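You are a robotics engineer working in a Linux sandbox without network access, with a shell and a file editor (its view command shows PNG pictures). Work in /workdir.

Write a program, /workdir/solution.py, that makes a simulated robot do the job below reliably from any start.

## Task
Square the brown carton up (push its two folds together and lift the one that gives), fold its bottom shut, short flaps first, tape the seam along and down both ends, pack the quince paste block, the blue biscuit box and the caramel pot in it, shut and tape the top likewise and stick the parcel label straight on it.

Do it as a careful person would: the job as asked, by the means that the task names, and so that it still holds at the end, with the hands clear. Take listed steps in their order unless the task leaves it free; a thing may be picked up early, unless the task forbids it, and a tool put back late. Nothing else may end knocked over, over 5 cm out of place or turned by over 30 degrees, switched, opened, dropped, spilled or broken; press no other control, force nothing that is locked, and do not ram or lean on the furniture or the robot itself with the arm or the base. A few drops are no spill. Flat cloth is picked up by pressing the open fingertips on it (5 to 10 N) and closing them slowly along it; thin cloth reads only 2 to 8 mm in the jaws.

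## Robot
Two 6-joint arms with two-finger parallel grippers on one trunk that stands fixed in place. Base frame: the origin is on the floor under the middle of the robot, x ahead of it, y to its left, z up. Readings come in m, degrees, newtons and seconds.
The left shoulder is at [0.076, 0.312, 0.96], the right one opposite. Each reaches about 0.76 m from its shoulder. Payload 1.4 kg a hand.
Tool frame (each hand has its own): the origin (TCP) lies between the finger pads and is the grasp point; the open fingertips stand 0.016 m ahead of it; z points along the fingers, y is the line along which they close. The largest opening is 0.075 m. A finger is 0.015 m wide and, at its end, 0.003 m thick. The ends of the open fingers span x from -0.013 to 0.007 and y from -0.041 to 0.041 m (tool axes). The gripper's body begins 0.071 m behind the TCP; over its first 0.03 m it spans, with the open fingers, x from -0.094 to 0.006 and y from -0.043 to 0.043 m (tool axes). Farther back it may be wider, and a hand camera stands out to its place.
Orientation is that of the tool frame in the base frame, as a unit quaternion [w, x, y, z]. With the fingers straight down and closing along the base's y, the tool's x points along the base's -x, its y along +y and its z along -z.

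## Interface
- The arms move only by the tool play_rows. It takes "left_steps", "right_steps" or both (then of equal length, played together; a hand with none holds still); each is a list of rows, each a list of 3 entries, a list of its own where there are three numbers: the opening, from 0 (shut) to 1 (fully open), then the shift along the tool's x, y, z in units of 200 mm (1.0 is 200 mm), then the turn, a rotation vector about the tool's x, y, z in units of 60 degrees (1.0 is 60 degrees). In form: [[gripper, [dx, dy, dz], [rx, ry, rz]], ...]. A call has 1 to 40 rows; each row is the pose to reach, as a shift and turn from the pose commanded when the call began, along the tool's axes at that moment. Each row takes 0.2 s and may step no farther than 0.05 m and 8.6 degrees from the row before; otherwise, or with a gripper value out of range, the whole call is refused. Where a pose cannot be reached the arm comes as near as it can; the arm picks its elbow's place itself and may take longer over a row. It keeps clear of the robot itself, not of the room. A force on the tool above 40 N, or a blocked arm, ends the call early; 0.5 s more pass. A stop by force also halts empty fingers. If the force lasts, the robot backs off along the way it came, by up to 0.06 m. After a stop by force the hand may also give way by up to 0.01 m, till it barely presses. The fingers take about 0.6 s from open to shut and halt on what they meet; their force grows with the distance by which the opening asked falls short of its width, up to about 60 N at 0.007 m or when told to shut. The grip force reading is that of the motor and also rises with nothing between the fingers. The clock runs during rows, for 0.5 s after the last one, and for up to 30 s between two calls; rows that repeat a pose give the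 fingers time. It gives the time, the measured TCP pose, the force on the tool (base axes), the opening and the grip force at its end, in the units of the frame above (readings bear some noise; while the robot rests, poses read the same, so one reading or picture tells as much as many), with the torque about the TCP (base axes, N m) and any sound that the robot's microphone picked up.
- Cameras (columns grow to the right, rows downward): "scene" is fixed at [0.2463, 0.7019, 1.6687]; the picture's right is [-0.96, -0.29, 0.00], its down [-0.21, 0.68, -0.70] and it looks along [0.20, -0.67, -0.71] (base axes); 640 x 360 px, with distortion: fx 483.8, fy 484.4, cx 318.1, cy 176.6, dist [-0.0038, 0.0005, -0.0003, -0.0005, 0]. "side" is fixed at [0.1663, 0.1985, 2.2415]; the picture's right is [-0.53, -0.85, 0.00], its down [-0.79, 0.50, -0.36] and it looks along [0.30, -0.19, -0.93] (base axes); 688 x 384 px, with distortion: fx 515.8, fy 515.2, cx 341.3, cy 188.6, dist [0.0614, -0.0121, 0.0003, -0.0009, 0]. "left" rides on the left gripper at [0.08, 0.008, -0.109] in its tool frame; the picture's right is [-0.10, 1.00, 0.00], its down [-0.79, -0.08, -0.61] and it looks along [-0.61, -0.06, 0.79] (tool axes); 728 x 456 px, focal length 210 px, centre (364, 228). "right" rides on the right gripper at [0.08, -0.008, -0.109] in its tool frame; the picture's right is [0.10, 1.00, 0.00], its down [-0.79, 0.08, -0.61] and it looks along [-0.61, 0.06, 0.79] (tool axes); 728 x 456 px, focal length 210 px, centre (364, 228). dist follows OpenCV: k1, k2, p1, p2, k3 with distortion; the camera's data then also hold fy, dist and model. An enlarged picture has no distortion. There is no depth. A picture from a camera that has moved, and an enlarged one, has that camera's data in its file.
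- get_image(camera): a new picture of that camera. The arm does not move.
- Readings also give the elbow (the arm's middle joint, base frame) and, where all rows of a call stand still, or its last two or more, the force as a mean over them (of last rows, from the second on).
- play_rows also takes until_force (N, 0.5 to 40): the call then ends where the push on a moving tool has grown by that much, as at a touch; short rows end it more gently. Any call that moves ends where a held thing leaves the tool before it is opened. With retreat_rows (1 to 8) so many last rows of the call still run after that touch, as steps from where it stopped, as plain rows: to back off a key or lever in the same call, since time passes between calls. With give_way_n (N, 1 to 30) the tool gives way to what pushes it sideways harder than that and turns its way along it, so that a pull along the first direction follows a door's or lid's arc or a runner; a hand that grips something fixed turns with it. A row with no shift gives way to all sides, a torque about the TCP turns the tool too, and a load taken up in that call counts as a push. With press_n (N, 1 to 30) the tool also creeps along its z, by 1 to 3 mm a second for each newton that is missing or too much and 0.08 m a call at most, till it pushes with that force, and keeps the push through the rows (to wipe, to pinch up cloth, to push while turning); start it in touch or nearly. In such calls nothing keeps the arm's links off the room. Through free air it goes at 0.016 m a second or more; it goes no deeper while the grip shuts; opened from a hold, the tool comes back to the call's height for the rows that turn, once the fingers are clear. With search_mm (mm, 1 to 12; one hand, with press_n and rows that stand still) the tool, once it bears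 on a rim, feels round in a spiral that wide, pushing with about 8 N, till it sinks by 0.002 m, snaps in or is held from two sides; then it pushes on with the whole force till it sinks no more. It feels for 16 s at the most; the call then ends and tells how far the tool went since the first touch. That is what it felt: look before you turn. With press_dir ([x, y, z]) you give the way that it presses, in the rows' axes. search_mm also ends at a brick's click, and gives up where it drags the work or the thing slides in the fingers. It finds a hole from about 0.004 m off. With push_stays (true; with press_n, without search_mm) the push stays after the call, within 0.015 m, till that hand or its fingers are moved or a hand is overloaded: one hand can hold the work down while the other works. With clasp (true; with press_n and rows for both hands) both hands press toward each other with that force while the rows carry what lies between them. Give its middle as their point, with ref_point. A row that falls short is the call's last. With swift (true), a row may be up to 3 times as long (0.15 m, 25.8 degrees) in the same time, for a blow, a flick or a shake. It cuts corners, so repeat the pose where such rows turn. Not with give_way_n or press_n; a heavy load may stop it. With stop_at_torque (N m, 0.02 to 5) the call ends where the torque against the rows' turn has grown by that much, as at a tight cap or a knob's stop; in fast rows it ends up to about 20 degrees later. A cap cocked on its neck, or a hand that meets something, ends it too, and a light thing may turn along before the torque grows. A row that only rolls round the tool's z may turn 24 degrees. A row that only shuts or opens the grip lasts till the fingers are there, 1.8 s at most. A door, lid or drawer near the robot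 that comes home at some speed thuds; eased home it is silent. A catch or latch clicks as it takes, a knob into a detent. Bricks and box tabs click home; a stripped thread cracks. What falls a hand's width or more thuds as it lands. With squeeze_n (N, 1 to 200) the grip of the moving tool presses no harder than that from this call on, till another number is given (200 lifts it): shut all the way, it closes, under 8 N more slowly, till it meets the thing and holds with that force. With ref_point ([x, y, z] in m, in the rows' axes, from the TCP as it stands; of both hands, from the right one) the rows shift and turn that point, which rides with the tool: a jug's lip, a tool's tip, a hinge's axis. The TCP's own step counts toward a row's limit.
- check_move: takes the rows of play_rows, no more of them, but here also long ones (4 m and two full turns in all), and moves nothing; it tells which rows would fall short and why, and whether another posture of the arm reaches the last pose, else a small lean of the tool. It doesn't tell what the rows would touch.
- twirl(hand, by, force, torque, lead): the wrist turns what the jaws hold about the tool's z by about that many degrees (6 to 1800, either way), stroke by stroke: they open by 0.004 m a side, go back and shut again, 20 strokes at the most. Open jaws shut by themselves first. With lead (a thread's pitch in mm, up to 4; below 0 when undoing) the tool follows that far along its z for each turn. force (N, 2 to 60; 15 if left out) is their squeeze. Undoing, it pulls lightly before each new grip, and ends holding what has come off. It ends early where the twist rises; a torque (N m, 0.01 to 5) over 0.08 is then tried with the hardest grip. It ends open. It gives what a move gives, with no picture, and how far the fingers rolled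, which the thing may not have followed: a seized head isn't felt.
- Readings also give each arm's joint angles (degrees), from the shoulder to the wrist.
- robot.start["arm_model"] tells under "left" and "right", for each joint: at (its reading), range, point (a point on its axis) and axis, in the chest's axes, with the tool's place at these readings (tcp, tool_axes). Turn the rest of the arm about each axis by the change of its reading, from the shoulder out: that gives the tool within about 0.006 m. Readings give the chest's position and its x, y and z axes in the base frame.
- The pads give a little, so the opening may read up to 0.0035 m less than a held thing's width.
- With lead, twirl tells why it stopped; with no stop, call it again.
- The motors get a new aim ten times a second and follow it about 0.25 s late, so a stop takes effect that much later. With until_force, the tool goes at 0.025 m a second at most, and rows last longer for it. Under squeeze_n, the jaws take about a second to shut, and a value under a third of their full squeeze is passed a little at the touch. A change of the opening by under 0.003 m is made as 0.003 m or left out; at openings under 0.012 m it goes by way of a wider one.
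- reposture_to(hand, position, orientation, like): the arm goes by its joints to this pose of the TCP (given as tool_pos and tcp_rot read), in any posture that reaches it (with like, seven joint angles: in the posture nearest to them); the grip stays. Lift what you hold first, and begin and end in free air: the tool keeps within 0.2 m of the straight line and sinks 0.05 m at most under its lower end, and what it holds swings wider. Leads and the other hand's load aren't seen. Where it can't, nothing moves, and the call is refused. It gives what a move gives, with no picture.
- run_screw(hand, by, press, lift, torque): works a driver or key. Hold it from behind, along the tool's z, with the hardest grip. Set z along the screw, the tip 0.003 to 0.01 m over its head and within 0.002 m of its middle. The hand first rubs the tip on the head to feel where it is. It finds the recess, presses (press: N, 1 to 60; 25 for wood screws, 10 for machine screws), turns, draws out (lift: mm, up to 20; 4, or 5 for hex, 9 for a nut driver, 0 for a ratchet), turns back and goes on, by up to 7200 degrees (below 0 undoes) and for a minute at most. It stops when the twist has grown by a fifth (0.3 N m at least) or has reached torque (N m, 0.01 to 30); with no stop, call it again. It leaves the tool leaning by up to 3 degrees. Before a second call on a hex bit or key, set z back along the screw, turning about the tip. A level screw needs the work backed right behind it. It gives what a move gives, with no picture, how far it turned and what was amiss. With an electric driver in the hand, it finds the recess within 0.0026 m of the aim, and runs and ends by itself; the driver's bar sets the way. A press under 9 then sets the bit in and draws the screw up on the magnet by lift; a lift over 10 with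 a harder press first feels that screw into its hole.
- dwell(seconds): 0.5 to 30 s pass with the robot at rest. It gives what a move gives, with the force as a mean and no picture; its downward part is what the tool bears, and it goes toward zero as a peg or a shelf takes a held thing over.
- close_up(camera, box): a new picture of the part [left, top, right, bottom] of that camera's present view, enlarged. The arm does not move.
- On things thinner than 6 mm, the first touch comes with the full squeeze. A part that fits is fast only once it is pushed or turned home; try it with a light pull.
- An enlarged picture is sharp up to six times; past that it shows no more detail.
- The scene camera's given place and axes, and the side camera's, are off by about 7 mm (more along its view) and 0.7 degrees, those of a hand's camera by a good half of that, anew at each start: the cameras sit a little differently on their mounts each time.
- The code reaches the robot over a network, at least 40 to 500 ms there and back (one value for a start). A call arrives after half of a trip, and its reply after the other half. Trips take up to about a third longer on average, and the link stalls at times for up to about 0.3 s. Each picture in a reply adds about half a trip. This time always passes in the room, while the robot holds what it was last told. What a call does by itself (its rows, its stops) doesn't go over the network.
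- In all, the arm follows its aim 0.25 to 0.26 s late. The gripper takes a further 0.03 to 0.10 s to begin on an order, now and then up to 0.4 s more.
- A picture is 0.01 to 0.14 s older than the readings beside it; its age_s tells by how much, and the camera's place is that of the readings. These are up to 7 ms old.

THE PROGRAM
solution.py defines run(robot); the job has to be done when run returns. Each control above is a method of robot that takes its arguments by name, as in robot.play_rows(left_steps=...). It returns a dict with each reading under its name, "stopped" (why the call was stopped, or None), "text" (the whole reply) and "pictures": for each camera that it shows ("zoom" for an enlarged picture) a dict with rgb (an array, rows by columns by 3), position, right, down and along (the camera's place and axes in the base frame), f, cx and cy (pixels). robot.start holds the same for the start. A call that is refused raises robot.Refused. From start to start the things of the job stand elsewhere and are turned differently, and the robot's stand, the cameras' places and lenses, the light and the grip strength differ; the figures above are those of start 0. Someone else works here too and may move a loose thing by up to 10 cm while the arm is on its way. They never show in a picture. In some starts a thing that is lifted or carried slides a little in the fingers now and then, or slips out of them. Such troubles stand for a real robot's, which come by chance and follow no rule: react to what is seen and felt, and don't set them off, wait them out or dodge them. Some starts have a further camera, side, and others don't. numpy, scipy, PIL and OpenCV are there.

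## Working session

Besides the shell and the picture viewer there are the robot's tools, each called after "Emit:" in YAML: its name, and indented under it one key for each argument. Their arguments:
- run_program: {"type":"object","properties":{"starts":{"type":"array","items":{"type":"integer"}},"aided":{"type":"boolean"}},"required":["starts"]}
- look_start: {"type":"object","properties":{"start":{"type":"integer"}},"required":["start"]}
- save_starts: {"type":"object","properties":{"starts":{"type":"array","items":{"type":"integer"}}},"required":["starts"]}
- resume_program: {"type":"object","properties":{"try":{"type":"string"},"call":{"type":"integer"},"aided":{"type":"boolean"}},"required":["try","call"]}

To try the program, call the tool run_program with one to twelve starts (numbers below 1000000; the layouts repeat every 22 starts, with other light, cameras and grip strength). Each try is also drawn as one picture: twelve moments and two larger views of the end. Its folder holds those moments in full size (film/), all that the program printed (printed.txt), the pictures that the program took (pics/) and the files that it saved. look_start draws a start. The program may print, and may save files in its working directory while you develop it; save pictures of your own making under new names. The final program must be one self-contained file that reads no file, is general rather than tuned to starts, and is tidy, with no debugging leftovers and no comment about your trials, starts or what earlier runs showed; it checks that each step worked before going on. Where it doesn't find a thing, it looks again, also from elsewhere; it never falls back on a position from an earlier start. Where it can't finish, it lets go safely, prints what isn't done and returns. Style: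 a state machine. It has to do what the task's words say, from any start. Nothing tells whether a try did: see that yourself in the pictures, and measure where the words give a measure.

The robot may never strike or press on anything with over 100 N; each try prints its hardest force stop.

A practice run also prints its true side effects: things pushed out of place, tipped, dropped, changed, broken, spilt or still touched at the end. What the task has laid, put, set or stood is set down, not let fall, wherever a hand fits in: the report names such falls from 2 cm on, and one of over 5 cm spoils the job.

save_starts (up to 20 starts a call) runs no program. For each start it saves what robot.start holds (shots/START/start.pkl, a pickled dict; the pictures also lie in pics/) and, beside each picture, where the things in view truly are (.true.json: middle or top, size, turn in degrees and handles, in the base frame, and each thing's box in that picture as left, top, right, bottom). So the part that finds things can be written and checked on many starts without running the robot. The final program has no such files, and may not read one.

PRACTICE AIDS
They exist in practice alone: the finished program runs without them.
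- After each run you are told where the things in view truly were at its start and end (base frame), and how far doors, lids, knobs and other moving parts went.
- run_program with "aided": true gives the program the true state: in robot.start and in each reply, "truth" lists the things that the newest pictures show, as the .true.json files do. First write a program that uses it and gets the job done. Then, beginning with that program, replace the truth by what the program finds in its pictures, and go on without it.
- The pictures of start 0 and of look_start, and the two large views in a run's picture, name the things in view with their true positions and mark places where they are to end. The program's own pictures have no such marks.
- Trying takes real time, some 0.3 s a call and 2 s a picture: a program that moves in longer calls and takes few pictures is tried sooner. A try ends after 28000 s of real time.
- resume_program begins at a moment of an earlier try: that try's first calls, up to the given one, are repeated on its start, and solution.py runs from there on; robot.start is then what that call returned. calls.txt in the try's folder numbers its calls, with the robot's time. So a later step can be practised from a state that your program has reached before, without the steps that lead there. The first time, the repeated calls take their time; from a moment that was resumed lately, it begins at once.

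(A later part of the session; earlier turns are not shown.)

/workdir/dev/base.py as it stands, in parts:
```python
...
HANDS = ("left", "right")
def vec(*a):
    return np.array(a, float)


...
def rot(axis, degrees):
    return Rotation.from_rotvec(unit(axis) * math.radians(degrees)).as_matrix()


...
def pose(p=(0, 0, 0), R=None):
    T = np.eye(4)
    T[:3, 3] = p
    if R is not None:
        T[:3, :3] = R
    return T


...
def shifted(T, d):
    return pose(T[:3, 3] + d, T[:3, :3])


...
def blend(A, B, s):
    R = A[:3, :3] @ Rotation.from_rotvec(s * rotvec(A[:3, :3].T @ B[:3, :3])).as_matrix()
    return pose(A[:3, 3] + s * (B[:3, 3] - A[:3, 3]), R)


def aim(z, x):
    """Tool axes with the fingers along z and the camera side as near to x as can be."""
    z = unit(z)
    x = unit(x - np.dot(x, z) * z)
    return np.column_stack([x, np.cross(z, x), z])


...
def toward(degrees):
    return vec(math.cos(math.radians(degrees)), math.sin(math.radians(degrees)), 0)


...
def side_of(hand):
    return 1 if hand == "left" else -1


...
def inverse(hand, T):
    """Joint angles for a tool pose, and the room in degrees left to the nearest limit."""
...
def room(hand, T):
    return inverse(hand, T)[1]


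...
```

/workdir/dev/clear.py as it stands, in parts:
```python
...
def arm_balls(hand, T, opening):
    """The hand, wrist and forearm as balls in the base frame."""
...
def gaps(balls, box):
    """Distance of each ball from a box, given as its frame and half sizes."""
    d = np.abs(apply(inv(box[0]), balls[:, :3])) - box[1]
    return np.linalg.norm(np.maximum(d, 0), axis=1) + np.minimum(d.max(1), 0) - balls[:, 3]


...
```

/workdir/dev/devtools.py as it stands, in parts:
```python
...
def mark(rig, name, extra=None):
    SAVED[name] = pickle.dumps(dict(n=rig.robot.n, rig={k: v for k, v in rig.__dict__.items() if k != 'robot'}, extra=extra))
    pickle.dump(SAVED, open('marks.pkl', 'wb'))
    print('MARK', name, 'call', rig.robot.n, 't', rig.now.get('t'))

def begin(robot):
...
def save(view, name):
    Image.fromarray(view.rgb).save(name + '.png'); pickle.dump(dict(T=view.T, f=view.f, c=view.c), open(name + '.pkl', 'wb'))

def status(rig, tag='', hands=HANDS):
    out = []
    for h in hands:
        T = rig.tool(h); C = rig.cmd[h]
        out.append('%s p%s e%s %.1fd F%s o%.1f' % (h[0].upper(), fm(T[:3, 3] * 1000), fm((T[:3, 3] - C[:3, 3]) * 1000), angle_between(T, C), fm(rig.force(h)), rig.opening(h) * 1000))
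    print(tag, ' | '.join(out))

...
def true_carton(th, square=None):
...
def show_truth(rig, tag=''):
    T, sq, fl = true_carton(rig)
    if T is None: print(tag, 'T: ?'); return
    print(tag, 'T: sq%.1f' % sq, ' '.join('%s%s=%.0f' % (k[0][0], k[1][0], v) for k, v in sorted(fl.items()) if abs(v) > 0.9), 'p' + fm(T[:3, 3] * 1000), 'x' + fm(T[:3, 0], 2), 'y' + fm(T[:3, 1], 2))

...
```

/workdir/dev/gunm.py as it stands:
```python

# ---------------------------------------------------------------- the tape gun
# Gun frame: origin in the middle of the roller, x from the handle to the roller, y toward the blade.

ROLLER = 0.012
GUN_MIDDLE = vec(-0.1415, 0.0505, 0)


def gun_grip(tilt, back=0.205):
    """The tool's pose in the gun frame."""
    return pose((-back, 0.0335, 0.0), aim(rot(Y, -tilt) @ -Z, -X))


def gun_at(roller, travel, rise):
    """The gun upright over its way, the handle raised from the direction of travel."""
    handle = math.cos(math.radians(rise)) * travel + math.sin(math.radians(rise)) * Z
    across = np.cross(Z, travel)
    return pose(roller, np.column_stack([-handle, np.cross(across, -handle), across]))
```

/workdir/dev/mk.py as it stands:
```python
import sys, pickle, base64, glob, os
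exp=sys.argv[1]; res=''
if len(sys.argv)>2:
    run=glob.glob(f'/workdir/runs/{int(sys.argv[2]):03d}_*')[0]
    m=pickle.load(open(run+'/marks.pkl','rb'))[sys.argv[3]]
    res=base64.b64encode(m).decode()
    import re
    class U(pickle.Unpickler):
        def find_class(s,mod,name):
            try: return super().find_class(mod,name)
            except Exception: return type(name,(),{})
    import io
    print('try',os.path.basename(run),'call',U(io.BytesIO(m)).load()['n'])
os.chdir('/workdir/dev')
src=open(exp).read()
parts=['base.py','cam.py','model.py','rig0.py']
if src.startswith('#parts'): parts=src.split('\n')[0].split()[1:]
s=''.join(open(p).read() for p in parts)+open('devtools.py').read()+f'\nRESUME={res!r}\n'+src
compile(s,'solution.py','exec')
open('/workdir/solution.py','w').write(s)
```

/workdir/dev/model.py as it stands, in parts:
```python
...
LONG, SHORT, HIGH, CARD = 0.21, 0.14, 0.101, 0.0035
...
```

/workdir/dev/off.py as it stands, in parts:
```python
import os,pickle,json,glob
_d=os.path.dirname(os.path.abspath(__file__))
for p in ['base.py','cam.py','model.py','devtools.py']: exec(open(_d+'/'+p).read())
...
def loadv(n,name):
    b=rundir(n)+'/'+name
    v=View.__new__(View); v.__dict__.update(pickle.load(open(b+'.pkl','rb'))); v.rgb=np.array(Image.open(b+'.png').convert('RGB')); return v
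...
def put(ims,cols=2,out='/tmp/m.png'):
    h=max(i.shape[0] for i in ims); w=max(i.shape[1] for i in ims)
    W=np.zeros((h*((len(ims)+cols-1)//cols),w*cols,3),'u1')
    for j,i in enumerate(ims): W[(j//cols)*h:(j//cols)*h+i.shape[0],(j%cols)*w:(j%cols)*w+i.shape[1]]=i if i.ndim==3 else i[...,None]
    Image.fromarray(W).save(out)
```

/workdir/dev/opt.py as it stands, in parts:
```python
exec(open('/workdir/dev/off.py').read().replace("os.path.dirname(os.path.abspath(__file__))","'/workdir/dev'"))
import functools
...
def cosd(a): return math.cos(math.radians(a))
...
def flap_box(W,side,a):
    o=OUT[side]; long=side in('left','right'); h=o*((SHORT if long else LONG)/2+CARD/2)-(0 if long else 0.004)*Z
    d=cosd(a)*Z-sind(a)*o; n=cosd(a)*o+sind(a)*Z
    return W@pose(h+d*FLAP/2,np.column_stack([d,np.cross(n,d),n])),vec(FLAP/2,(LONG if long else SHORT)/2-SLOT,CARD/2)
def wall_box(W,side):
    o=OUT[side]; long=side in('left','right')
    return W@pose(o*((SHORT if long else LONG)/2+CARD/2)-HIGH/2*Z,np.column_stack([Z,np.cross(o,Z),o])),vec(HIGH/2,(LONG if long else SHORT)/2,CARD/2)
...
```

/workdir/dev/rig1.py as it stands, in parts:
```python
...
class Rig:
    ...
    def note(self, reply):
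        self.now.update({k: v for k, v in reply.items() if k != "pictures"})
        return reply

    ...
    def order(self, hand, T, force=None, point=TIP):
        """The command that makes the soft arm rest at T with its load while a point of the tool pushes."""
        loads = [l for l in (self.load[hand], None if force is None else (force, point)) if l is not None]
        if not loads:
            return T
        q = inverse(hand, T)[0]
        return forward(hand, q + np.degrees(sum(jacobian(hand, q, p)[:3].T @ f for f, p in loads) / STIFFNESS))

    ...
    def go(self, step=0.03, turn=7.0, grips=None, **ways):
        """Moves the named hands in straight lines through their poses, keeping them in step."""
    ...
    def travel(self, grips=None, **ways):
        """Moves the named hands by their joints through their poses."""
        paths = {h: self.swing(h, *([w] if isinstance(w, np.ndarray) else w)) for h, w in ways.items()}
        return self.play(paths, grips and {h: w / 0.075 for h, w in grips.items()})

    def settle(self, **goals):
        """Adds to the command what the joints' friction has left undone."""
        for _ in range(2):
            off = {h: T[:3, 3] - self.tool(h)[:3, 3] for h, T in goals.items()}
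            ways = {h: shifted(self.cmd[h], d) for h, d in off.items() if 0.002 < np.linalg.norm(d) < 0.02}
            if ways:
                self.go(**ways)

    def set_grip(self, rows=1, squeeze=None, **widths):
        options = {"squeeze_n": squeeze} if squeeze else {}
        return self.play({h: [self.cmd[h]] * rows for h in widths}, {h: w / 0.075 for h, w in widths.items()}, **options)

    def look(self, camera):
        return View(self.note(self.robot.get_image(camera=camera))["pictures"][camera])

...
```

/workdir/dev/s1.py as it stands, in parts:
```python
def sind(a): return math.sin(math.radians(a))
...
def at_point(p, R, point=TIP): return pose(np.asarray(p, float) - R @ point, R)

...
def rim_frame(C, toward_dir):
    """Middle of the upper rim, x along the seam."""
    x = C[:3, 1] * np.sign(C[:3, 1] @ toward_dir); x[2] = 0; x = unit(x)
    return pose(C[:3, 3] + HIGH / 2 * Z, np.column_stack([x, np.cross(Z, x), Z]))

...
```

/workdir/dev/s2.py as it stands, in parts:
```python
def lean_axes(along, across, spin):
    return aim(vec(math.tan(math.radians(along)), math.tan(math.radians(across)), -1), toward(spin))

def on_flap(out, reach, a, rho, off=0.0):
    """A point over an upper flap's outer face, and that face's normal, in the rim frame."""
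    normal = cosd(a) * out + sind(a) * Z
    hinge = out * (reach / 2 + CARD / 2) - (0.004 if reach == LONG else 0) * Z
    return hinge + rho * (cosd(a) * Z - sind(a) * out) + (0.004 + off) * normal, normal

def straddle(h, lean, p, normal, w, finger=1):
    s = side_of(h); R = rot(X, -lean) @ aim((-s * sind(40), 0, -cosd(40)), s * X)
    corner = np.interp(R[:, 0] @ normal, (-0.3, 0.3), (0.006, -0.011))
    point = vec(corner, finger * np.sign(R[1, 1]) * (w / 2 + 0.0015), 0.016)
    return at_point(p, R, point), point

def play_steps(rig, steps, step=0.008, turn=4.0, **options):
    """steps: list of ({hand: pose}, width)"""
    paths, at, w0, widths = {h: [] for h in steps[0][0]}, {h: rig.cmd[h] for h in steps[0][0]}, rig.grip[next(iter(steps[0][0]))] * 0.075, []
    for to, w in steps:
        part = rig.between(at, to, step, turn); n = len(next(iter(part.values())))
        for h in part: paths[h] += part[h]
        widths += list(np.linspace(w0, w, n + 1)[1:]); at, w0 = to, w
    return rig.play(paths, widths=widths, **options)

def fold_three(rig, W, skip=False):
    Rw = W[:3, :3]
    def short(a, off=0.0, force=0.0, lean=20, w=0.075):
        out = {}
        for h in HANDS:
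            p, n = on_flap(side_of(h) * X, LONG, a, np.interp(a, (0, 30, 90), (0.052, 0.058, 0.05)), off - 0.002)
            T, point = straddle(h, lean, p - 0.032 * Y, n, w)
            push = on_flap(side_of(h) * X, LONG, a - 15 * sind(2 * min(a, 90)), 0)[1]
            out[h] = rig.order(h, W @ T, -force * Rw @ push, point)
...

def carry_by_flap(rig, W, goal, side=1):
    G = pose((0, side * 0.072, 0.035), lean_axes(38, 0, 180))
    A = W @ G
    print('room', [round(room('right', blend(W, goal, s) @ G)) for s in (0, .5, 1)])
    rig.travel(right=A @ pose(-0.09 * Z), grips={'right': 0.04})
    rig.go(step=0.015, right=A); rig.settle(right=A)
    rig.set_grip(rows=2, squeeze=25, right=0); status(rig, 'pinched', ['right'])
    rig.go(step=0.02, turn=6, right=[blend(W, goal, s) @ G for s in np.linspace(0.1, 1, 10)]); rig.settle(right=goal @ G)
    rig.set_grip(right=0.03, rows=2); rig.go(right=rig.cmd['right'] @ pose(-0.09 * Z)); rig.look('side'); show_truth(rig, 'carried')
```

```bash
cd /workdir/dev
cat >> s2.py <<'EOF'

def fold_pair(rig, W, at, stages, hold, back):
    A = {h: at(h, 0, 0.015) for h in HANDS}
    rig.travel(grips={'left': 0, 'right': 0}, **{h: shifted(T, 0.07 * Z) for h, T in A.items()})
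    rig.go(step=0.015, **A); rig.settle(**A)
    for part in stages:
        rig.go(step=0.008, **{h: [at(h, a, 0, 1) for a in part] for h in HANDS}); status(rig, str(part[-1])); rig.look('side'); show_truth(rig)
    rig.note(rig.robot.dwell(seconds=hold))
    rig.go(step=0.01, **{h: [at(h, a) for a in np.linspace(stages[-1][-1] - 10, back, 5)] + [shifted(at(h, back), 0.07 * Z)] for h in HANDS}); rig.look('side'); show_truth(rig, 'free')

def fold_short(rig, W, top=118, hold=5):
    def at(h, a, off=0.0, force=0.0):
        s = side_of(h)
        R = lean_axes(-s * np.interp(a, (0, 128), (25, 7)), -20, 90 + 16 * s)
        p, n = on_flap(s * X, LONG, a, np.interp(a, (0, 30, 90), (0.052, 0.058, 0.05)), off)
        n = on_flap(s * X, LONG, a - 15 * sind(2 * min(a, 90)), 0)[1]
        return rig.order(h, W @ at_point(p, R), -force * np.interp(a, (0, 15, 90, 130), (2, 4, 5, 6)) * W[:3, :3] @ n)
    fold_pair(rig, W, at, (np.linspace(0, top, 9),), hold, 70)

def fold_long(rig, W, hold=5):
    def at(h, a, off=0.0, force=0.0):
        s = side_of(h)
        R = lean_axes(24 + 8 * s, -s * np.interp(a, (0, 90), (60, 51)), 172 - 22 * s)
        p, n = on_flap(s * Y, SHORT, a, np.interp(a, (0, 30, 90), (0.054, 0.058, 0.048)), off)
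        n = on_flap(s * Y, SHORT, a - 25 * sind(2 * min(a, 90)), 0)[1]
        return rig.order(h, W @ at_point(p, R), -force * np.interp(a, (0, 15, 90), (3, 7, 10)) * W[:3, :3] @ n)
    fold_pair(rig, W, at, ((0, 15), (30,), (45,), (60, 75, 92)), hold, 40)
EOF
cat > e17.py <<'EOF'
#parts base.py cam.py model.py gunm.py rig1.py s1.py s2.py
def run(robot):
    rig,_=begin(robot)
    rig.look('side'); C,sq,_=true_carton(rig); W=rim_frame(C,Y)
    fold_short(rig,W); mark(rig,'short')
    C,sq,fl=true_carton(rig); W=rim_frame(C,Y)
    rig.travel(left=pose((0.35,0.2,1.0),aim(-Z,-X)))
    carry_by_flap(rig,W,pose((0.46,-0.2,W[2,3]),rot(Z,-12)),-1); mark(rig,'carried')
    C,sq,_=true_carton(rig); W=rim_frame(C,X)
    fold_long(rig,W); mark(rig,'long')
EOF
python3 mk.py e17.py 25 turned
```

```text
try 025_start13 call 34
```

Emit:
resume_program:
  try: "025_start13"
  call: 34
  aided: true

```text
start 13: the program ran to its end; ended at 162 s after 34 calls; force stops 0; side effects: gal carton is still touched; gal carton back is still touched; picture: runs/027_start13/film.png
truly, at the start (base frame, m): brown carton middle [0.475, -0.08, 0.742], turned -90.0 degrees; quince paste block middle [0.361, 0.182, 0.758], turned -178.0 degrees; brown carton inside top [0.43, -0.08, 0.813], turned -90.0 degrees; blue biscuit box middle [0.61, 0.275, 0.761], turned -114.0 degrees; caramel pot middle [0.45, 0.358, 0.764], turned 125.0 degrees; parcel label middle [0.665, 0.11, 0.815], turned -90.0 degrees; brown carton front bottom flap middle [0.389, -0.08, 0.742], turned to 0.0 degrees (shut 90.0, open 0.0); brown carton left bottom flap middle [0.393, -0.045, 0.748], turned to 0.0 degrees (shut 90.0, open 0.0); brown carton back bottom flap middle [0.389,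 -0.22, 0.751], turned to 0.0 degrees (shut 90.0, open 0.0); brown carton right bottom flap middle [0.393, -0.255, 0.744], turned to -0.0 degrees (shut 90.0, open 0.0); brown carton left wall middle [0.475, -0.045, 0.748], turned to 2.0 degrees (shut 90.0, open 0.0); brown carton back wall middle [0.475, -0.22, 0.751], turned to 178.0 degrees (shut 90.0, open 0.0); brown carton right wall middle [0.475, -0.255, 0.744], turned to 2.0 degrees (shut 90.0, open 0.0); brown carton left top flap middle [0.557, -0.045, 0.748], turned to 0.0 degrees (shut 90.0, open 0.0); brown carton front top flap middle [0.561, -0.08, 0.742], turned to 0.0 degrees (shut 90.0, open 0.0); brown carton back top flap middle [0.561, -0.22, 0.751], turned to 0.0 degrees (shut 90.0, open 0.0)
truly, at the end (base frame, m): brown carton middle [0.496, -0.125, 0.995], turned 161.0 degrees; quince paste block middle [0.361, 0.182, 0.758], turned -178.0 degrees; brown carton inside top [0.464, -0.195, 1.029], turned 161.0 degrees; blue biscuit box middle [0.61, 0.275, 0.761], turned -114.0 degrees; caramel pot middle [0.45, 0.358, 0.764], turned 125.0 degrees; parcel label middle [0.665, 0.11, 0.815], turned -90.0 degrees; brown carton back bottom flap middle [0.427, -0.263, 1.059], turned to 0.5 degrees (shut 90.0, open 0.0); brown carton back wall middle [0.447, -0.259, 0.976], turned to 92.8 degrees (shut 90.0, open 0.0); brown carton front bottom flap middle [0.476, -0.13, 1.078], turned to 0.6 degrees (shut 90.0, open 0.0); brown carton front top flap middle [0.517, -0.122, 0.911], turned to 1.5 degrees (shut 90.0, open 0.0); brown carton left bottom flap middle [0.526, -0.217, 1.059], turned to 68.2 degrees (shut 90.0, open 0.0); brown carton right bottom flap middle [0.39, -0.173, 1.026], turned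 to 70.3 degrees (shut 90.0, open 0.0); brown carton left wall middle [0.57, -0.226, 1.008], turned to 87.2 degrees (shut 90.0, open 0.0); brown carton right wall middle [0.373, -0.158, 0.962], turned to 87.2 degrees (shut 90.0, open 0.0); brown carton back top flap middle [0.468, -0.255, 0.892], turned to -1.5 degrees (shut 90.0, open 0.0); brown carton left top flap middle [0.59, -0.222, 0.928], turned to -0.0 degrees (shut 90.0, open 0.0)
truly, parts that move: brown carton front bottom flap turns from 90 (shut) to 0 (open) degrees: 0 at the start, 0 to 8.3 on the way, 0.6 at the end; brown carton left bottom flap turns from 90 (shut) to 0 (open) degrees: 0 at the start, 0 to 116 on the way, 68.2 at the end; brown carton back bottom flap turns from 90 (shut) to 0 (open) degrees: 0 at the start, -12.4 to 8.2 on the way, 0.5 at the end; brown carton right bottom flap turns from 90 (shut) to 0 (open) degrees: -0 at the start, -0 to 119.6 on the way, 70.3 at the end; brown carton left wall turns from 90 (shut) to 0 (open) degrees: 2 at the start, 2 to 92.4 on the way, 87.2 at the end; brown carton back wall turns from 90 (shut) to 0 (open) degrees: 178 at the start, 87.6 to 178 on the way, 92.8 at the end; brown carton right wall turns from 90 (shut) to 0 (open) degrees: 2 at the start, 2 to 92.4 on the way, 87.2 at the end; brown carton left top flap turns from 90 (shut) to 0 (open) degrees: 0 at the start, 0 to 0 on the way, -0 at the end
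118.0 L p(430,-2,894) e(11,-22,16) 6.1d F(1,-3,2) o0.0 | R p(425,-136,901) e(12,20,18) 6.7d F(0,4,2) o0.2
 T: sq88.5 bb=-1 ft=2 lb=116 rb=120 p(433,-67,861) x(0.00,-0.00,-1.00) y(0.03,1.00,-0.00)
free T: sq88.5 bb=-1 lb=68 rb=71 p(435,-67,861) x(-0.00,-0.00,-1.00) y(0.03,1.00,-0.00)
MARK short call 43 t 113.4
room [22, 57, 60]
pinched R p(508,-69,943) e(-1,-2,2) 0.3d F(1,1,1) o2.9
carried T: sq88.1 bb=-1 lb=68 rb=70 p(461,-202,861) x(-0.00,-0.00,-1.00) y(0.97,-0.22,-0.00)
MARK carried call 54 t 134.2
15 L p(473,-126,981) e(23,26,-3) 4.6d F(5,6,2) o0.0 | R p(444,-280,982) e(5,-24,-2) 4.2d F(-0,-9,2) o0.0
 T: sq89.8 bb=8 fb=8 lb=68 rb=70 p(453,-207,861) x(-0.00,-0.00,-1.00) y(0.99,-0.17,-0.00)
30 L p(477,-128,977) e(34,40,0) 7.2d F(-4,17,1) o0.0 | R p(451,-280,974) e(10,-40,-5) 7.8d F(-1,-14,3) o0.0
 T: sq89.8 bb=8 fb=8 lb=68 rb=70 p(454,-206,861) x(-0.00,-0.00,-1.00) y(0.98,-0.17,-0.00)
45 L p(486,-127,972) e(48,50,18) 8.7d F(-5,20,3) o0.0 | R p(455,-278,969) e(13,-47,7) 8.9d F(-5,-16,6) o0.0
 T: sq89.9 bb=8 fb=8 ft=1 lb=69 rb=70 p(458,-204,861) x(0.00,-0.00,-1.00) y(0.98,-0.21,0.00)
92 L p(478,-106,858) e(38,25,16) 6.8d F(2,7,2) o0.0 | R p(457,-276,918) e(21,-24,35) 7.3d F(-3,-7,11) o0.0
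 T: sq89.2 bb=2 bt=-5 fb=1 ft=6 lb=68 rb=70 p(460,-194,861) x(0.00,0.00,-1.00) y(0.98,-0.20,0.00)
free T: sq87.2 bt=-2 ft=2 lb=68 rb=70 p(475,-193,986) x(0.24,0.05,-0.97) y(0.92,-0.32,0.21)
MARK long call 68 t 161.3
```

```bash
cd /workdir/dev
cat > /tmp/o3.py <<'EOF'
exec(open('/workdir/dev/opt.py').read())
def side(h,lam,edge,phi,r,x=0.062):
    s=side_of(h); R=rot(X,edge*phi)@aim((-s*sind(lam),0,-cosd(lam)),s*X)
    p=vec(s*x,edge*(SHORT+CARD)/2,0)+r*(rot(X,edge*phi)@Z)
    return at_point(p,R,vec(0.006,0,0.016))
for zr in (0.9125,0.845):
 for seam,spot in ((90,(.44,-.07)),(82,(.44,-.07))):
  W=pose((*spot,zr),rot(Z,seam))
  for lam in (55,62):
   row=[]
   for (phi,w,r,x) in ((15,.075,.055,.135),(15,.075,-.006,.062),(45,.016,0,.062),(75,.003,.01,.062),(75,.02,.03,.13)):
    P={h:W@side(h,lam,-1,phi,r,x) for h in HANDS}
    B={h:arm_balls(h,P[h],w) for h in HANDS}
    row.append('%d,%d n%d w%d'%(room('left',P['left']),room('right',P['right']),min(gaps(B[h],flap_box(W,'left',0)).min() for h in HANDS)*1000,min(gaps(B[h],wall_box(W,s)).min() for h in HANDS for s in ('near','far'))*1000))
   print(zr,seam,lam,' | '.join(row))
 for lam in (45,55,62):
  print('carry',lam,[round(room('right',blend(pose((.44,-.07,zr),rot(Z,90)),pose((.46,-.2,zr),rot(Z,-12)),s)@side('right',lam,1,0,.012))) for s in (0,.25,.5,.75,1)],[round(room('right',pose((.46,-.2,zr),rot(Z,-12))@side('right',lam,1,p,r,x))) for p,r,x in ((40,.012,.062),(75,.012,.062),(60,.04,.13))])
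EOF
python3 /tmp/o3.py
```

```text
0.9125 90 55 39,21 n78 w51 | 44,35 n61 w11 | 51,36 n11 w8 | 22,20 n-17 w-13 | 18,25 n36 w11
0.9125 90 62 31,15 n81 w51 | 37,27 n61 w5 | 47,29 n17 w4 | 21,21 n-4 w-9 | 18,19 n50 w13
0.9125 82 55 35,34 n78 w51 | 39,38 n61 w11 | 44,42 n11 w8 | 26,14 n-17 w-13 | 25,15 n36 w11
0.9125 82 62 27,26 n81 w51 | 32,30 n61 w5 | 38,37 n17 w4 | 26,14 n-4 w-9 | 25,17 n50 w13
carry 45 [39, 47, 41, 47, 55] [31, 12, 6]
carry 55 [34, 37, 30, 36, 47] [24, 3, 1]
carry 62 [27, 31, 22, 28, 41] [20, -3, -1]
0.845 90 55 39,21 n78 w51 | 44,35 n61 w11 | 51,36 n11 w8 | 9,3 n-17 w-13 | 2,6 n36 w11
0.845 90 62 31,15 n81 w51 | 37,27 n61 w5 | 47,29 n17 w4 | 8,5 n-4 w-9 | 2,12 n50 w13
0.845 82 55 35,34 n78 w51 | 39,38 n61 w11 | 44,38 n11 w8 | 14,-3 n-17 w-13 | 10,-6 n36 w11
0.845 82 62 27,26 n81 w51 | 32,30 n61 w5 | 38,37 n17 w4 | 14,-2 n-4 w-9 | 11,-3 n50 w13
carry 45 [45, 36, 31, 37, 52] [23, -14, -2]
carry 55 [34, 28, 20, 26, 43] [17, -25, -6]
carry 62 [27, 22, 13, 20, 38] [15, -30, -19]
```

```bash
cd /workdir/dev && cat > /tmp/o4.py <<'EOF'
exec(open('/tmp/o3.py').read().split('for zr')[0])
for zr in (0.845,):
 for seam,spot in ((90,(.44,-.07)),(90,(.47,-.07)),(90,(.47,-.03)),(86,(.47,-.07))):
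  W=pose((*spot,zr),rot(Z,seam))
  for lam,phi,r in ((58,65,.02),(58,72,.025),(62,72,.025)):
    P={h:W@side(h,lam,-1,phi,r) for h in HANDS}; B={h:arm_balls(h,P[h],.003) for h in HANDS}
    print(seam,spot,lam,phi,[np.round(inverse(h,P[h])[0]) for h in HANDS],'n%d w%d'%(min(gaps(B[h],flap_box(W,'left',0)).min() for h in HANDS)*1000,min(gaps(B[h],wall_box(W,s)).min() for h in HANDS for s in ('near','far'))*1000))
 W=pose((.46,-.2,zr),rot(Z,-12))
 for lam,phi,r in ((45,55,.02),(45,65,.025),(35,65,.03),(55,65,.025)):
   print('W',lam,phi,np.round(inverse('right',W@side('right',lam,1,phi,r))[0]))
EOF
python3 /tmp/o4.py
```

```text
90 (0.44, -0.07) 58 65 [array([ 30.,  39., 132., -66.,  61., -76.]), array([  7.,  34., 143., -66.,  39., -85.])] n-14 w7
90 (0.44, -0.07) 58 72 [array([ 31.,  44., 134., -77.,  62., -80.]), array([  8.,  39., 145., -80.,  39., -86.])] n-14 w-2
90 (0.44, -0.07) 62 72 [array([ 29.,  45., 133., -77.,  56., -80.]), array([  6.,  40., 143., -79.,  33., -87.])] n-5 w1
90 (0.47, -0.07) 58 65 [array([ 28.,  42., 125., -61.,  58., -77.]), array([  7.,  36., 135., -60.,  38., -85.])] n-14 w7
90 (0.47, -0.07) 58 72 [array([ 29.,  46., 127., -72.,  60., -80.]), array([  7.,  41., 138., -74.,  39., -87.])] n-14 w-2
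90 (0.47, -0.07) 62 72 [array([ 27.,  47., 126., -72.,  54., -80.]), array([  5.,  42., 136., -73.,  33., -87.])] n-5 w1
90 (0.47, -0.03) 58 65 [array([ 23.,  40., 129., -63.,  53., -78.]), array([ 13.,  38., 134., -63.,  44., -82.])] n-14 w7
90 (0.47, -0.03) 58 72 [array([ 23.,  44., 132., -74.,  55., -81.]), array([ 14.,  42., 136., -75.,  45., -84.])] n-14 w-2
90 (0.47, -0.03) 62 72 [array([ 21.,  45., 130., -74.,  49., -81.]), array([ 12.,  43., 135., -75.,  39., -84.])] n-5 w1
86 (0.47, -0.07) 58 65 [array([ 27.,  43., 122., -59.,  53., -78.]), array([  8.,  36., 139., -65.,  43., -83.])] n-14 w7
86 (0.47, -0.07) 58 72 [array([ 27.,  46., 125., -69.,  55., -81.]), array([  8.,  41., 141., -78.,  44., -85.])] n-14 w-2
86 (0.47, -0.07) 62 72 [array([ 25.,  47., 123., -69.,  49., -81.]), array([  6.,  42., 139., -78.,  38., -85.])] n-5 w1
W 45 55 [ 13.  13. 160. -58.  77.  58.]
W 45 65 [  9.  25. 162. -79.  70.  65.]
W 35 65 [  3.  21. 156. -62.  55.  60.]
W 55 65 [ 16.  31. 166. -93.  85.  68.]
```

```bash
cd /workdir/dev && python3 - <<'EOF'
s=open('s2.py').read()
a=s.index("def straddle"); b=s.index("def play_steps")
s=s[:a]+'''def end_axes(h, lean):
    s = side_of(h)
    return rot(X, -lean) @ aim((-s * sind(60), 0, -cosd(60)), s * X)

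'''+s[b:]
a=s.index("def fold_three"); b=s.index("def carry_by_flap")
s=s[:a]+'''def fold_three(rig, W):
    Rw = W[:3, :3]; hinge = -Y * (SHORT + CARD) / 2
    def short(a, off=0.0, force=0.0):
        out = {}
        for h in HANDS:
            R = end_axes(h, 15)
            p, n = on_flap(side_of(h) * X, LONG, a, np.interp(a, (0, 30, 90), (0.052, 0.058, 0.048)), off - 0.002)
            point = vec(np.interp(a, (20, 60), (-0.011, 0.006)), np.sign(R[1, 1]) * 0.039, 0.016)
            push = on_flap(side_of(h) * X, LONG, a - 15 * sind(2 * min(a, 90)), 0)[1]
            out[h] = rig.order(h, W @ at_point(p - 0.034 * Y, R, point), -force * Rw @ push, point)
        return out, 0.075
    def long(lean, w, r, force, x=0.06):
        out = {}
        for h in HANDS:
            T = at_point(hinge + side_of(h) * x * X + r * (rot(X, -lean) @ Z), end_axes(h, lean), vec(0.006, 0, 0.016))
            out[h] = rig.order(h, W @ T, -force * Z)
        return out, w
    A = short(0, 0.02)[0]
    rig.travel(grips={h: 0.075 for h in HANDS}, **{h: shifted(T, 0.06 * Z) for h, T in A.items()})
    rig.go(step=0.015, **A); rig.settle(**A); status(rig, 'at')
    play_steps(rig, [short(a, 0, np.interp(a, (0, 15, 90, 105), (2, 4.5, 5, 5.5))) for a in np.linspace(0, 105, 8)], squeeze_n=20); status(rig, 'short'); rig.look('side'); show_truth(rig)
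    mark(rig, 'short')
    for k in ((28, 0.035, -0.006, 5), (44, 0.016, 0, 5), (55, 0.003, 0.01, 3), (70, 0.0, 0.022, 2)):
        play_steps(rig, [long(*k)]); status(rig, 'lean'); rig.look('side'); show_truth(rig)
    save(rig.look('scene'), 'three1'); mark(rig, 'lean')
    rig.note(rig.robot.dwell(seconds=5))
    play_steps(rig, [long(55, 0.012, 0.022, 0), long(48, 0.016, 0.022, 0), long(45, 0.016, 0.04, 0, 0.135)], step=0.012); rig.look('side'); show_truth(rig, 'free')
    rig.go(**{h: shifted(rig.cmd[h], 0.07 * Z) for h in HANDS})

'''+s[b:]
a=s.index("def fold_long")
s=s[:a]+'''def fold_long(rig, W, lead='left', hold=5):
    def at(h, a, off=0.0, force=0.0):
        s = side_of(h)
        R = lean_axes(24 + 8 * s, -s * np.interp(a, (0, 90), (60, 51)), 172 - 22 * s)
        p, n = on_flap(s * Y, SHORT, a, np.interp(a, (0, 30, 90), (0.054, 0.058, 0.05)), off)
        n = on_flap(s * Y, SHORT, a - 20 * sind(2 * min(a, 90)), 0)[1]
        return rig.order(h, W @ at_point(p, R), -force * np.interp(a, (0, 15, 90), (3, 6, 9)) * W[:3, :3] @ n)
    A = {'left': at('left', 0, 0.015), 'right': at('right', 30, 0.015)}
    rig.travel(grips={'left': 0, 'right': 0}, **{h: shifted(T, 0.07 * Z) for h, T in A.items()})
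    rig.go(step=0.015, **A); rig.settle(**A)
    for part in (((0, 38), (15, 44), (30, 50)), ((45, 55), (60, 62)), ((75, 75), (92, 92))):
        rig.go(step=0.008, left=[at('left', a, 0, 1) for a, b in part], right=[at('right', b, 0, min(1, 0.3 + a / 20)) for a, b in part]); status(rig, str(part[-1])); rig.look('side'); show_truth(rig)
    rig.note(rig.robot.dwell(seconds=hold)); save(rig.look('scene'), 'long')
    rig.go(step=0.012, **{h: [at(h, 75), at(h, 45), shifted(at(h, 45), 0.07 * Z)] for h in HANDS}); rig.look('side'); show_truth(rig, 'free')
'''
open('s2.py','w').write(s)
EOF
cat > e16.py <<'EOF'
#parts base.py cam.py model.py gunm.py rig1.py s1.py s2.py
def run(robot):
    rig,_=begin(robot)
    rig.look('side'); C,sq,_=true_carton(rig); W=rim_frame(C,Y)
    fold_three(rig,W); mark(rig,'three')
    C,sq,fl=true_carton(rig); W=rim_frame(C,Y)
    assert fl['back','bottom']>25
    rig.travel(left=pose((0.35,0.2,1.0),aim(-Z,-X)))
    carry_by_flap(rig,W,pose((0.46,-0.2,W[2,3]),rot(Z,-12))); mark(rig,'carried')
    C,sq,_=true_carton(rig); W=rim_frame(C,X)
    fold_long(rig,W); mark(rig,'long')
EOF
python3 mk.py e16.py 25 turned
```

```text
try 025_start13 call 34
```

Emit:
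resume_program:
  try: "025_start13"
  call: 34
  aided: true

```text
start 13: the program ran to its end; ended at 160 s after 41 calls; force stops 0; side effects: none; picture: runs/028_start13/film.png
truly, at the start (base frame, m): brown carton middle [0.475, -0.08, 0.742], turned -90.0 degrees; quince paste block middle [0.361, 0.182, 0.758], turned -178.0 degrees; brown carton inside top [0.43, -0.08, 0.813], turned -90.0 degrees; blue biscuit box middle [0.61, 0.275, 0.761], turned -114.0 degrees; caramel pot middle [0.45, 0.358, 0.764], turned 125.0 degrees; parcel label middle [0.665, 0.11, 0.815], turned -90.0 degrees; brown carton front bottom flap middle [0.389, -0.08, 0.742], turned to 0.0 degrees (shut 90.0, open 0.0); brown carton left bottom flap middle [0.393, -0.045, 0.748], turned to 0.0 degrees (shut 90.0, open 0.0); brown carton back bottom flap middle [0.389, -0.22, 0.751], turned to 0.0 degrees (shut 90.0, open 0.0); brown carton right bottom flap middle [0.393, -0.255, 0.744], turned to -0.0 degrees (shut 90.0, open 0.0); brown carton left wall middle [0.475, -0.045, 0.748], turned to 2.0 degrees (shut 90.0, open 0.0); brown carton back wall middle [0.475, -0.22, 0.751], turned to 178.0 degrees (shut 90.0, open 0.0); brown carton right wall middle [0.475, -0.255, 0.744], turned to 2.0 degrees (shut 90.0, open 0.0); brown carton left top flap middle [0.557, -0.045, 0.748], turned to 0.0 degrees (shut 90.0, open 0.0); brown carton front top flap middle [0.561, -0.08, 0.742], turned to 0.0 degrees (shut 90.0, open 0.0); brown carton back top flap middle [0.561, -0.22, 0.751], turned to 0.0 degrees (shut 90.0, open 0.0)
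truly, at the end (base frame, m): brown carton middle [0.49, -0.121, 0.861], turned -112.0 degrees; quince paste block middle [0.361, 0.182, 0.758], turned -178.0 degrees; brown carton inside top [0.557, -0.147, 0.906], turned -112.0 degrees; blue biscuit box middle [0.61, 0.275, 0.761], turned -114.0 degrees; caramel pot middle [0.45, 0.358, 0.764], turned 125.0 degrees; parcel label middle [0.665, 0.11, 0.815], turned -90.0 degrees; brown carton front bottom flap middle [0.49, -0.121, 0.948], turned to 0.6 degrees (shut 90.0, open 0.0); brown carton left bottom flap middle [0.581, -0.082, 0.915], turned to 79.5 degrees (shut 90.0, open 0.0); brown carton right bottom flap middle [0.531, -0.216, 0.91], turned to 86.7 degrees (shut 90.0, open 0.0); brown carton back bottom flap middle [0.608, -0.172, 0.944], turned to 25.6 degrees (shut 90.0, open 0.0); brown carton left wall middle [0.595, -0.05, 0.861], turned to 88.1 degrees (shut 90.0, open 0.0); brown carton right wall middle [0.517, -0.249, 0.861], turned to 88.1 degrees (shut 90.0, open 0.0); brown carton front top flap middle [0.487, -0.12, 0.775], turned to -4.5 degrees (shut 90.0, open 0.0); brown carton back wall middle [0.622, -0.178, 0.861], turned to 91.9 degrees (shut 90.0, open 0.0); brown carton left top flap middle [0.596, -0.05, 0.779], turned to -0.0 degrees (shut 90.0, open 0.0); brown carton right top flap middle [0.517, -0.249, 0.779], turned to 0.0 degrees (shut 90.0, open 0.0)
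truly, parts that move: brown carton front bottom flap turns from 90 (shut) to 0 (open) degrees: 0 at the start, 0 to 0.6 on the way, 0.6 at the end; brown carton left bottom flap turns from 90 (shut) to 0 (open) degrees: 0 at the start, 0 to 107.4 on the way, 79.5 at the end; brown carton back bottom flap turns from 90 (shut) to 0 (open) degrees: 0 at the start, -1 to 59.6 on the way, 25.6 at the end; brown carton right bottom flap turns from 90 (shut) to 0 (open) degrees: -0 at the start, -0 to 109.8 on the way, 86.7 at the end; brown carton left wall turns from 90 (shut) to 0 (open) degrees: 2 at the start, 2 to 90.2 on the way, 88.1 at the end; brown carton back wall turns from 90 (shut) to 0 (open) degrees: 178 at the start, 89.8 to 178 on the way, 91.9 at the end; brown carton right wall turns from 90 (shut) to 0 (open) degrees: 2 at the start, 2 to 90.2 on the way, 88.1 at the end; brown carton left top flap turns from 90 (shut) to 0 (open) degrees: 0 at the start, 0 to 0 on the way, -0 at the end
1) x(0.00,-0.00,-1.00) y(-0.00,1.00,-0.00)
lean L p(478,5,924) e(7,3,21) 3.0d F(-0,2,8) o3.4 | R p(474,-143,936) e(7,2,28) 4.8d F(-1,-3,15) o3.0
 T: sq88.3 bb=60 bt=-1 lb=88 rb=102 p(420,-67,871) x(0.15,0.01,-0.99) y(-0.02,1.00,0.00)
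MARK lean call 50 t 113.1
free T: sq88.4 bb=28 bt=-1 lb=81 rb=88 p(411,-129,870) x(0.10,-0.03,-0.99) y(0.15,0.99,-0.01)
MARK three call 54 t 124.1
room [17, 53, 43]
   [call 56 play_rows] right hand out of reach, approached as far as the arm can: row 7 (row 7: joint 4 at its end (1 is at the shoulder); short by 0.022 m and 6.0 degrees)
pinched R p(356,-171,989) e(-2,-0,1) 0.1d F(-2,-0,-0) o0.0
carried T: sq88.1 bb=26 ft=-4 lb=80 rb=87 p(557,-147,861) x(0.00,-0.00,-1.00) y(0.37,0.93,0.00)
MARK carried call 63 t 143.7
   [call 64 play_rows] right hand out of reach, approached as far as the arm can: row 8 (row 8: joint 4 at its end (1 is at the shoulder); short by 0.008 m and 9.0 degrees)
   [call 65 play_rows] right hand out of reach, approached as far as the arm can: row 4 (row 4: joint 4 at its end (1 is at the shoulder); short by 0.003 m and 4.0 degrees)
   [call 66 play_rows] right hand out of reach, approached as far as the arm can: row 2 (row 2: joint 4 at its end (1 is at the shoulder); short by 0.004 m and 5.0 degrees)
(30, 50) L p(463,-47,989) e(0,1,1) 0.3d F(3,-4,2) o0.0 | R p(394,-178,981) e(0,0,0) 0.0d F(0,0,0) o0.0
 T: sq88.1 bb=26 ft=-4 lb=80 rb=87 p(557,-147,861) x(0.00,-0.00,-1.00) y(0.37,0.93,0.00)
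   [call 68 play_rows] right hand out of reach, approached as far as the arm can: row 2 (row 2: joint 4 at its end (1 is at the shoulder); short by 0.004 m and 4.0 degrees)
(60, 62) L p(470,-58,982) e(-2,2,-2) 0.7d F(3,-3,2) o0.0 | R p(390,-179,973) e(0,0,0) 0.0d F(-6,-1,-3) o0.0
 T: sq88.1 bb=26 ft=-4 lb=80 rb=87 p(557,-147,861) x(0.00,-0.00,-1.00) y(0.37,0.93,0.00)
   [call 70 play_rows] right hand out of reach, approached as far as the arm can: row 3 (row 3: joint 4 at its end (1 is at the shoulder); short by 0.006 m and 3.0 degrees)
(92, 92) L p(476,-69,961) e(-3,3,-3) 1.0d F(-4,4,-1) o0.0 | R p(392,-180,958) e(0,0,0) 0.0d F(-4,-0,-1) o0.0
 T: sq88.1 bb=26 ft=-4 lb=80 rb=87 p(557,-147,861) x(0.00,-0.00,-1.00) y(0.37,0.93,0.00)
   [call 74 play_rows] right hand out of reach, approached as far as the arm can: row 2 (row 2: joint 4 at its end (1 is at the shoulder); short by 0.008 m and 7.0 degrees)
free T: sq88.1 bb=26 ft=-4 lb=80 rb=87 p(557,-147,861) x(0.00,-0.00,-1.00) y(0.37,0.93,0.00)
MARK long call 75 t 159.6
```

```bash
cd /workdir && head -14 runs/028_start13/printed.txt; python3 - <<'EOF'
exec(open('dev/off.py').read().replace("os.path.dirname(os.path.abspath(__file__))","'/workdir/dev'"))
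v=loadv(28,'three1'); put([cv2.resize(v.rgb[20:260,120:440],None,fx=2.5,fy=2.5,interpolation=cv2.INTER_CUBIC)],1)
EOF
```

```text
at L p(513,75,968) e(2,2,2) 0.3d F(-2,0,1) o75.0 | R p(504,-222,970) e(-2,-3,4) 0.5d F(2,-3,-0) o74.6
short L p(505,2,911) e(8,-13,27) 5.1d F(-2,-1,3) o74.9 | R p(502,-150,919) e(6,8,26) 4.8d F(1,1,3) o74.4
 T: sq89.4 bb=-1 lb=105 rb=104 p(436,-73,861) x(0.00,0.00,-1.00) y(0.04,1.00,0.00)
MARK short call 40 t 102.8
lean L p(502,1,908) e(14,-10,30) 6.1d F(6,-2,4) o47.0 | R p(494,-148,915) e(7,4,27) 4.8d F(3,-2,5) o44.6
 T: sq88.2 bb=16 lb=107 rb=109 p(437,-72,861) x(-0.00,0.00,-1.00) y(0.01,1.00,0.00)
lean L p(499,2,910) e(18,-9,34) 7.2d F(7,-3,3) o14.1 | R p(493,-147,919) e(14,3,32) 7.6d F(1,0,5) o14.2
 T: sq88.2 bb=40 lb=94 rb=98 p(433,-71,861) x(-0.00,0.00,-1.00) y(0.01,1.00,0.00)
   [call 45 play_rows] stopped in row 4 (right hand): the held thing left the tool; the commanded pose is now the measured one
lean L p(487,3,909) e(7,-2,14) 2.7d F(2,-1,0) o3.7 | R p(482,-145,920) e(5,1,17) 3.6d F(1,-1,4) o3.5
 T: sq88.1 bb=51 bt=-1 lb=87 rb=90 p(419,-70,861) x(0.00,-0.00,-1.00) y(-0.00,1.00,-0.00)
lean L p(478,5,924) e(7,3,21) 3.0d F(-0,2,8) o3.4 | R p(474,-143,936) e(7,2,28) 4.8d F(-1,-3,15) o3.0
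 T: sq88.3 bb=60 bt=-1 lb=88 rb=102 p(420,-67,871) x(0.15,0.01,-0.99) y(-0.02,1.00,0.00)
MARK lean call 50 t 113.1
```

View /tmp/m.png

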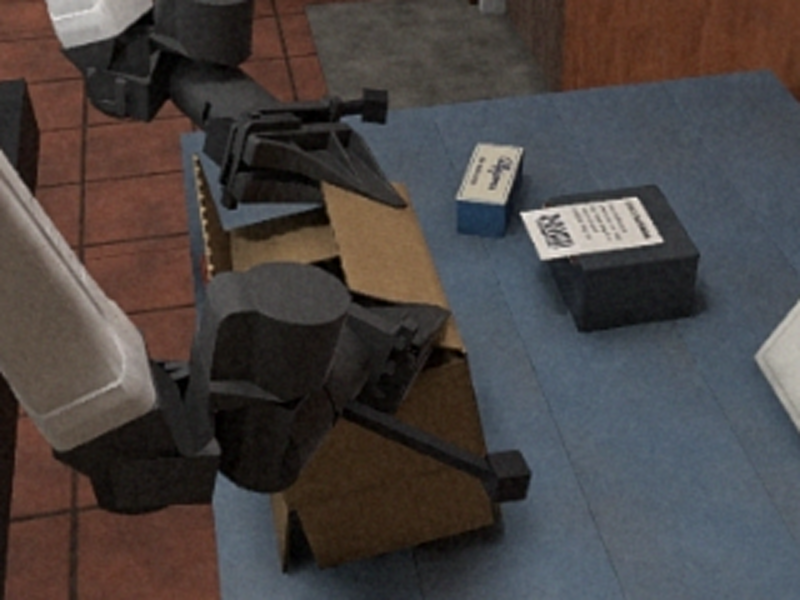

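```bash
cd /workdir/dev
cat > /tmp/o4.py <<'EOF'
exec(open('/tmp/o3.py').read().split('for zr')[0])
for zr in (0.9125,0.845):
 for lam in (60,50):
  print('carry',lam,[round(room('right',blend(pose((.44,-.07,zr),rot(Z,90)),pose((.46,-.2,zr),rot(Z,-12)),s)@side('right',lam,-1,46,.018))) for s in (0,.25,.5,.75,1)])
  for x in (.46,.49):
   W=pose((x,-.2,zr),rot(Z,-12))
   for phi,r,xx in ((46,.018,.06),(35,.045,.125)):
    print('   W',x,np.round(inverse('right',W@side('right',lam,-1,phi,r,xx))[0]))
EOF
python3 /tmp/o4.py
```

```text
carry 60 [32, 27, 17, 20, 24]
   W 0.46 [ 39.   3. 137.   3. 154.  -1.]
   W 0.46 [ 50.  -9. 134.  34. 154.  29.]
   W 0.49 [ 35.   7. 133.  -3. 152.  -6.]
   W 0.49 [ 45.  -6. 133.  24. 152.  18.]
carry 50 [38, 31, 25, 31, 26]
   W 0.46 [ 37.   9. 122.  30. 152.  15.]
   W 0.46 [ 46.  -2. 123.  50. 148.  36.]
   W 0.49 [ 34.  13. 118.  25. 151.   9.]
   W 0.49 [ 42.   1. 120.  43. 147.  29.]
carry 60 [32, 23, 12, 14, 24]
   W 0.46 [ 39.  15. 143. -16. 154.  -1.]
   W 0.46 [ 50.   0. 144.  16. 154.  29.]
   W 0.49 [ 35.  19. 138. -20. 152.  -6.]
   W 0.49 [ 45.   3. 142.   5. 152.  18.]
carry 50 [38, 25, 18, 24, 26]
   W 0.46 [ 37.  19. 129.  14. 152.  15.]
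   W 0.46 [ 46.   5. 133.  33. 148.  36.]
   W 0.49 [ 34.  22. 125.   9. 151.   9.]
   W 0.49 [ 42.   8. 130.  26. 147.  29.]
```

```bash
cd /workdir/dev && python3 - <<'EOF'
s=open('s2.py').read()
a=s.index("def fold_three"); b=s.index("def carry_by_flap")
s=s[:a]+'''def sandwich(h, lean, r, x=0.06):
    return at_point(-Y * (SHORT + CARD) / 2 + side_of(h) * x * X + r * (rot(X, -lean) @ Z), end_axes(h, lean), vec(0.006, 0, 0.016))

def fold_shorts(rig, W):
    Rw = W[:3, :3]
    def short(a, off=0.0, force=0.0):
        out = {}
        for h in HANDS:
            R = end_axes(h, 15)
            p, n = on_flap(side_of(h) * X, LONG, a, np.interp(a, (0, 30, 90), (0.052, 0.058, 0.048)), off - 0.002)
            point = vec(np.interp(a, (20, 60), (-0.011, 0.006)), np.sign(R[1, 1]) * 0.039, 0.016)
            push = on_flap(side_of(h) * X, LONG, a - 15 * sind(2 * min(a, 90)), 0)[1]
            out[h] = rig.order(h, W @ at_point(p - 0.034 * Y, R, point), -force * Rw @ push, point)
        return out, 0.075
    A = short(0, 0.02)[0]
    rig.travel(grips={h: 0.075 for h in HANDS}, **{h: shifted(T, 0.06 * Z) for h, T in A.items()})
    rig.go(step=0.015, **A); rig.settle(**A); status(rig, 'at')
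    play_steps(rig, [short(a, 0, np.interp(a, (0, 15, 90, 105), (2, 4.5, 5, 5.5))) for a in np.linspace(0, 105, 8)], squeeze_n=20); status(rig, 'short'); rig.look('side'); show_truth(rig)

def fold_far(rig, W, goal):
    def long(lean, w, r, force):
        return {h: rig.order(h, W @ sandwich(h, lean, r), -force * Z) for h in HANDS}, w
    play_steps(rig, [long(28, 0.035, -0.006, 5), long(44, 0.016, 0, 5)]); status(rig, 'lean'); rig.look('side'); show_truth(rig)
    play_steps(rig, [long(48, 0.012, 0.018, 0)]); rig.set_grip(left=0, right=0, rows=2, squeeze=25); status(rig, 'pinch'); rig.look('side'); show_truth(rig)
    rig.set_grip(left=0.02)
    rig.go(step=0.015, left=[W @ sandwich('left', 40, 0.045, 0.135), shifted(W @ sandwich('left', 40, 0.045, 0.16), 0.08 * Z)]); status(rig, 'left off'); rig.look('side'); show_truth(rig)
    rig.travel(left=pose((0.35, 0.2, 1.0), aim(-Z, -X)))
    G = sandwich('right', 48, 0.018)
    rig.go(step=0.02, turn=6, right=[blend(W, goal, s) @ G for s in np.linspace(0.1, 1, 10)]); rig.settle(right=goal @ G); status(rig, 'carried'); rig.look('side'); show_truth(rig)

'''+s[b:]
a=s.index("def fold_long")
s=s[:a]+'''def fold_long(rig, W, hold=5):
    def at(h, a, off=0.0, force=0.0):
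        s = side_of(h)
        R = lean_axes(24 + 8 * s, -s * np.interp(a, (0, 90), (60, 51)), 172 - 22 * s)
        p, n = on_flap(s * Y, SHORT, a, np.interp(a, (0, 30, 90), (0.054, 0.058, 0.05)), off)
        n = on_flap(s * Y, SHORT, a - 20 * sind(2 * min(a, 90)), 0)[1]
        return rig.order(h, W @ at_point(p + 0.01 * X, R), -force * np.interp(a, (0, 15, 90), (3, 6, 10)) * W[:3, :3] @ n)
    A = at('left', 0, 0.015)
    rig.travel(grips={'left': 0}, left=shifted(A, 0.07 * Z))
    rig.go(step=0.015, left=A); rig.settle(left=A)
    for part in ((0, 15, 30, 45), (60, 75, 92)):
        rig.go(step=0.008, left=[at('left', a, 0, 1) for a in part]); status(rig, str(part[-1])); rig.look('side'); show_truth(rig)
    save(rig.look('scene'), 'long0')
    rig.set_grip(right=0.02)
    rig.go(step=0.015, right=[W @ sandwich('right', 38, 0.045, 0.135), shifted(W @ sandwich('right', 38, 0.045, 0.14), 0.06 * Z)]); status(rig, 'right off'); rig.look('side'); show_truth(rig)
    A = at('right', 20, 0.015)
    rig.travel(grips={'right': 0}, right=shifted(A, 0.06 * Z - 0.02 * W[:3, 1]))
    rig.go(step=0.015, right=A); rig.settle(right=A)
    rig.go(step=0.008, right=[at('right', a, 0, 1) for a in (25, 45, 60, 75, 92)]); status(rig, 'both'); rig.look('side'); show_truth(rig)
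    rig.note(rig.robot.dwell(seconds=hold)); save(rig.look('scene'), 'long')
    rig.go(step=0.012, **{h: [at(h, 75), at(h, 45), shifted(at(h, 45), 0.07 * Z)] for h in HANDS}); rig.look('side'); show_truth(rig, 'free')
'''
open('s2.py','w').write(s)
EOF
cat > e16.py <<'EOF'
#parts base.py cam.py model.py gunm.py rig1.py s1.py s2.py
def run(robot):
    rig,_=begin(robot)
    rig.look('side'); C,sq,_=true_carton(rig); W=rim_frame(C,Y)
    fold_far(rig,W,pose((0.46,-0.2,W[2,3]),rot(Z,-12))); mark(rig,'carried')
    C,sq,fl=true_carton(rig); W=rim_frame(C,X)
    assert fl['back','bottom']>35
    fold_long(rig,W); mark(rig,'long')
EOF
python3 mk.py e16.py 28 short
```

```text
try 028_start13 call 40
```

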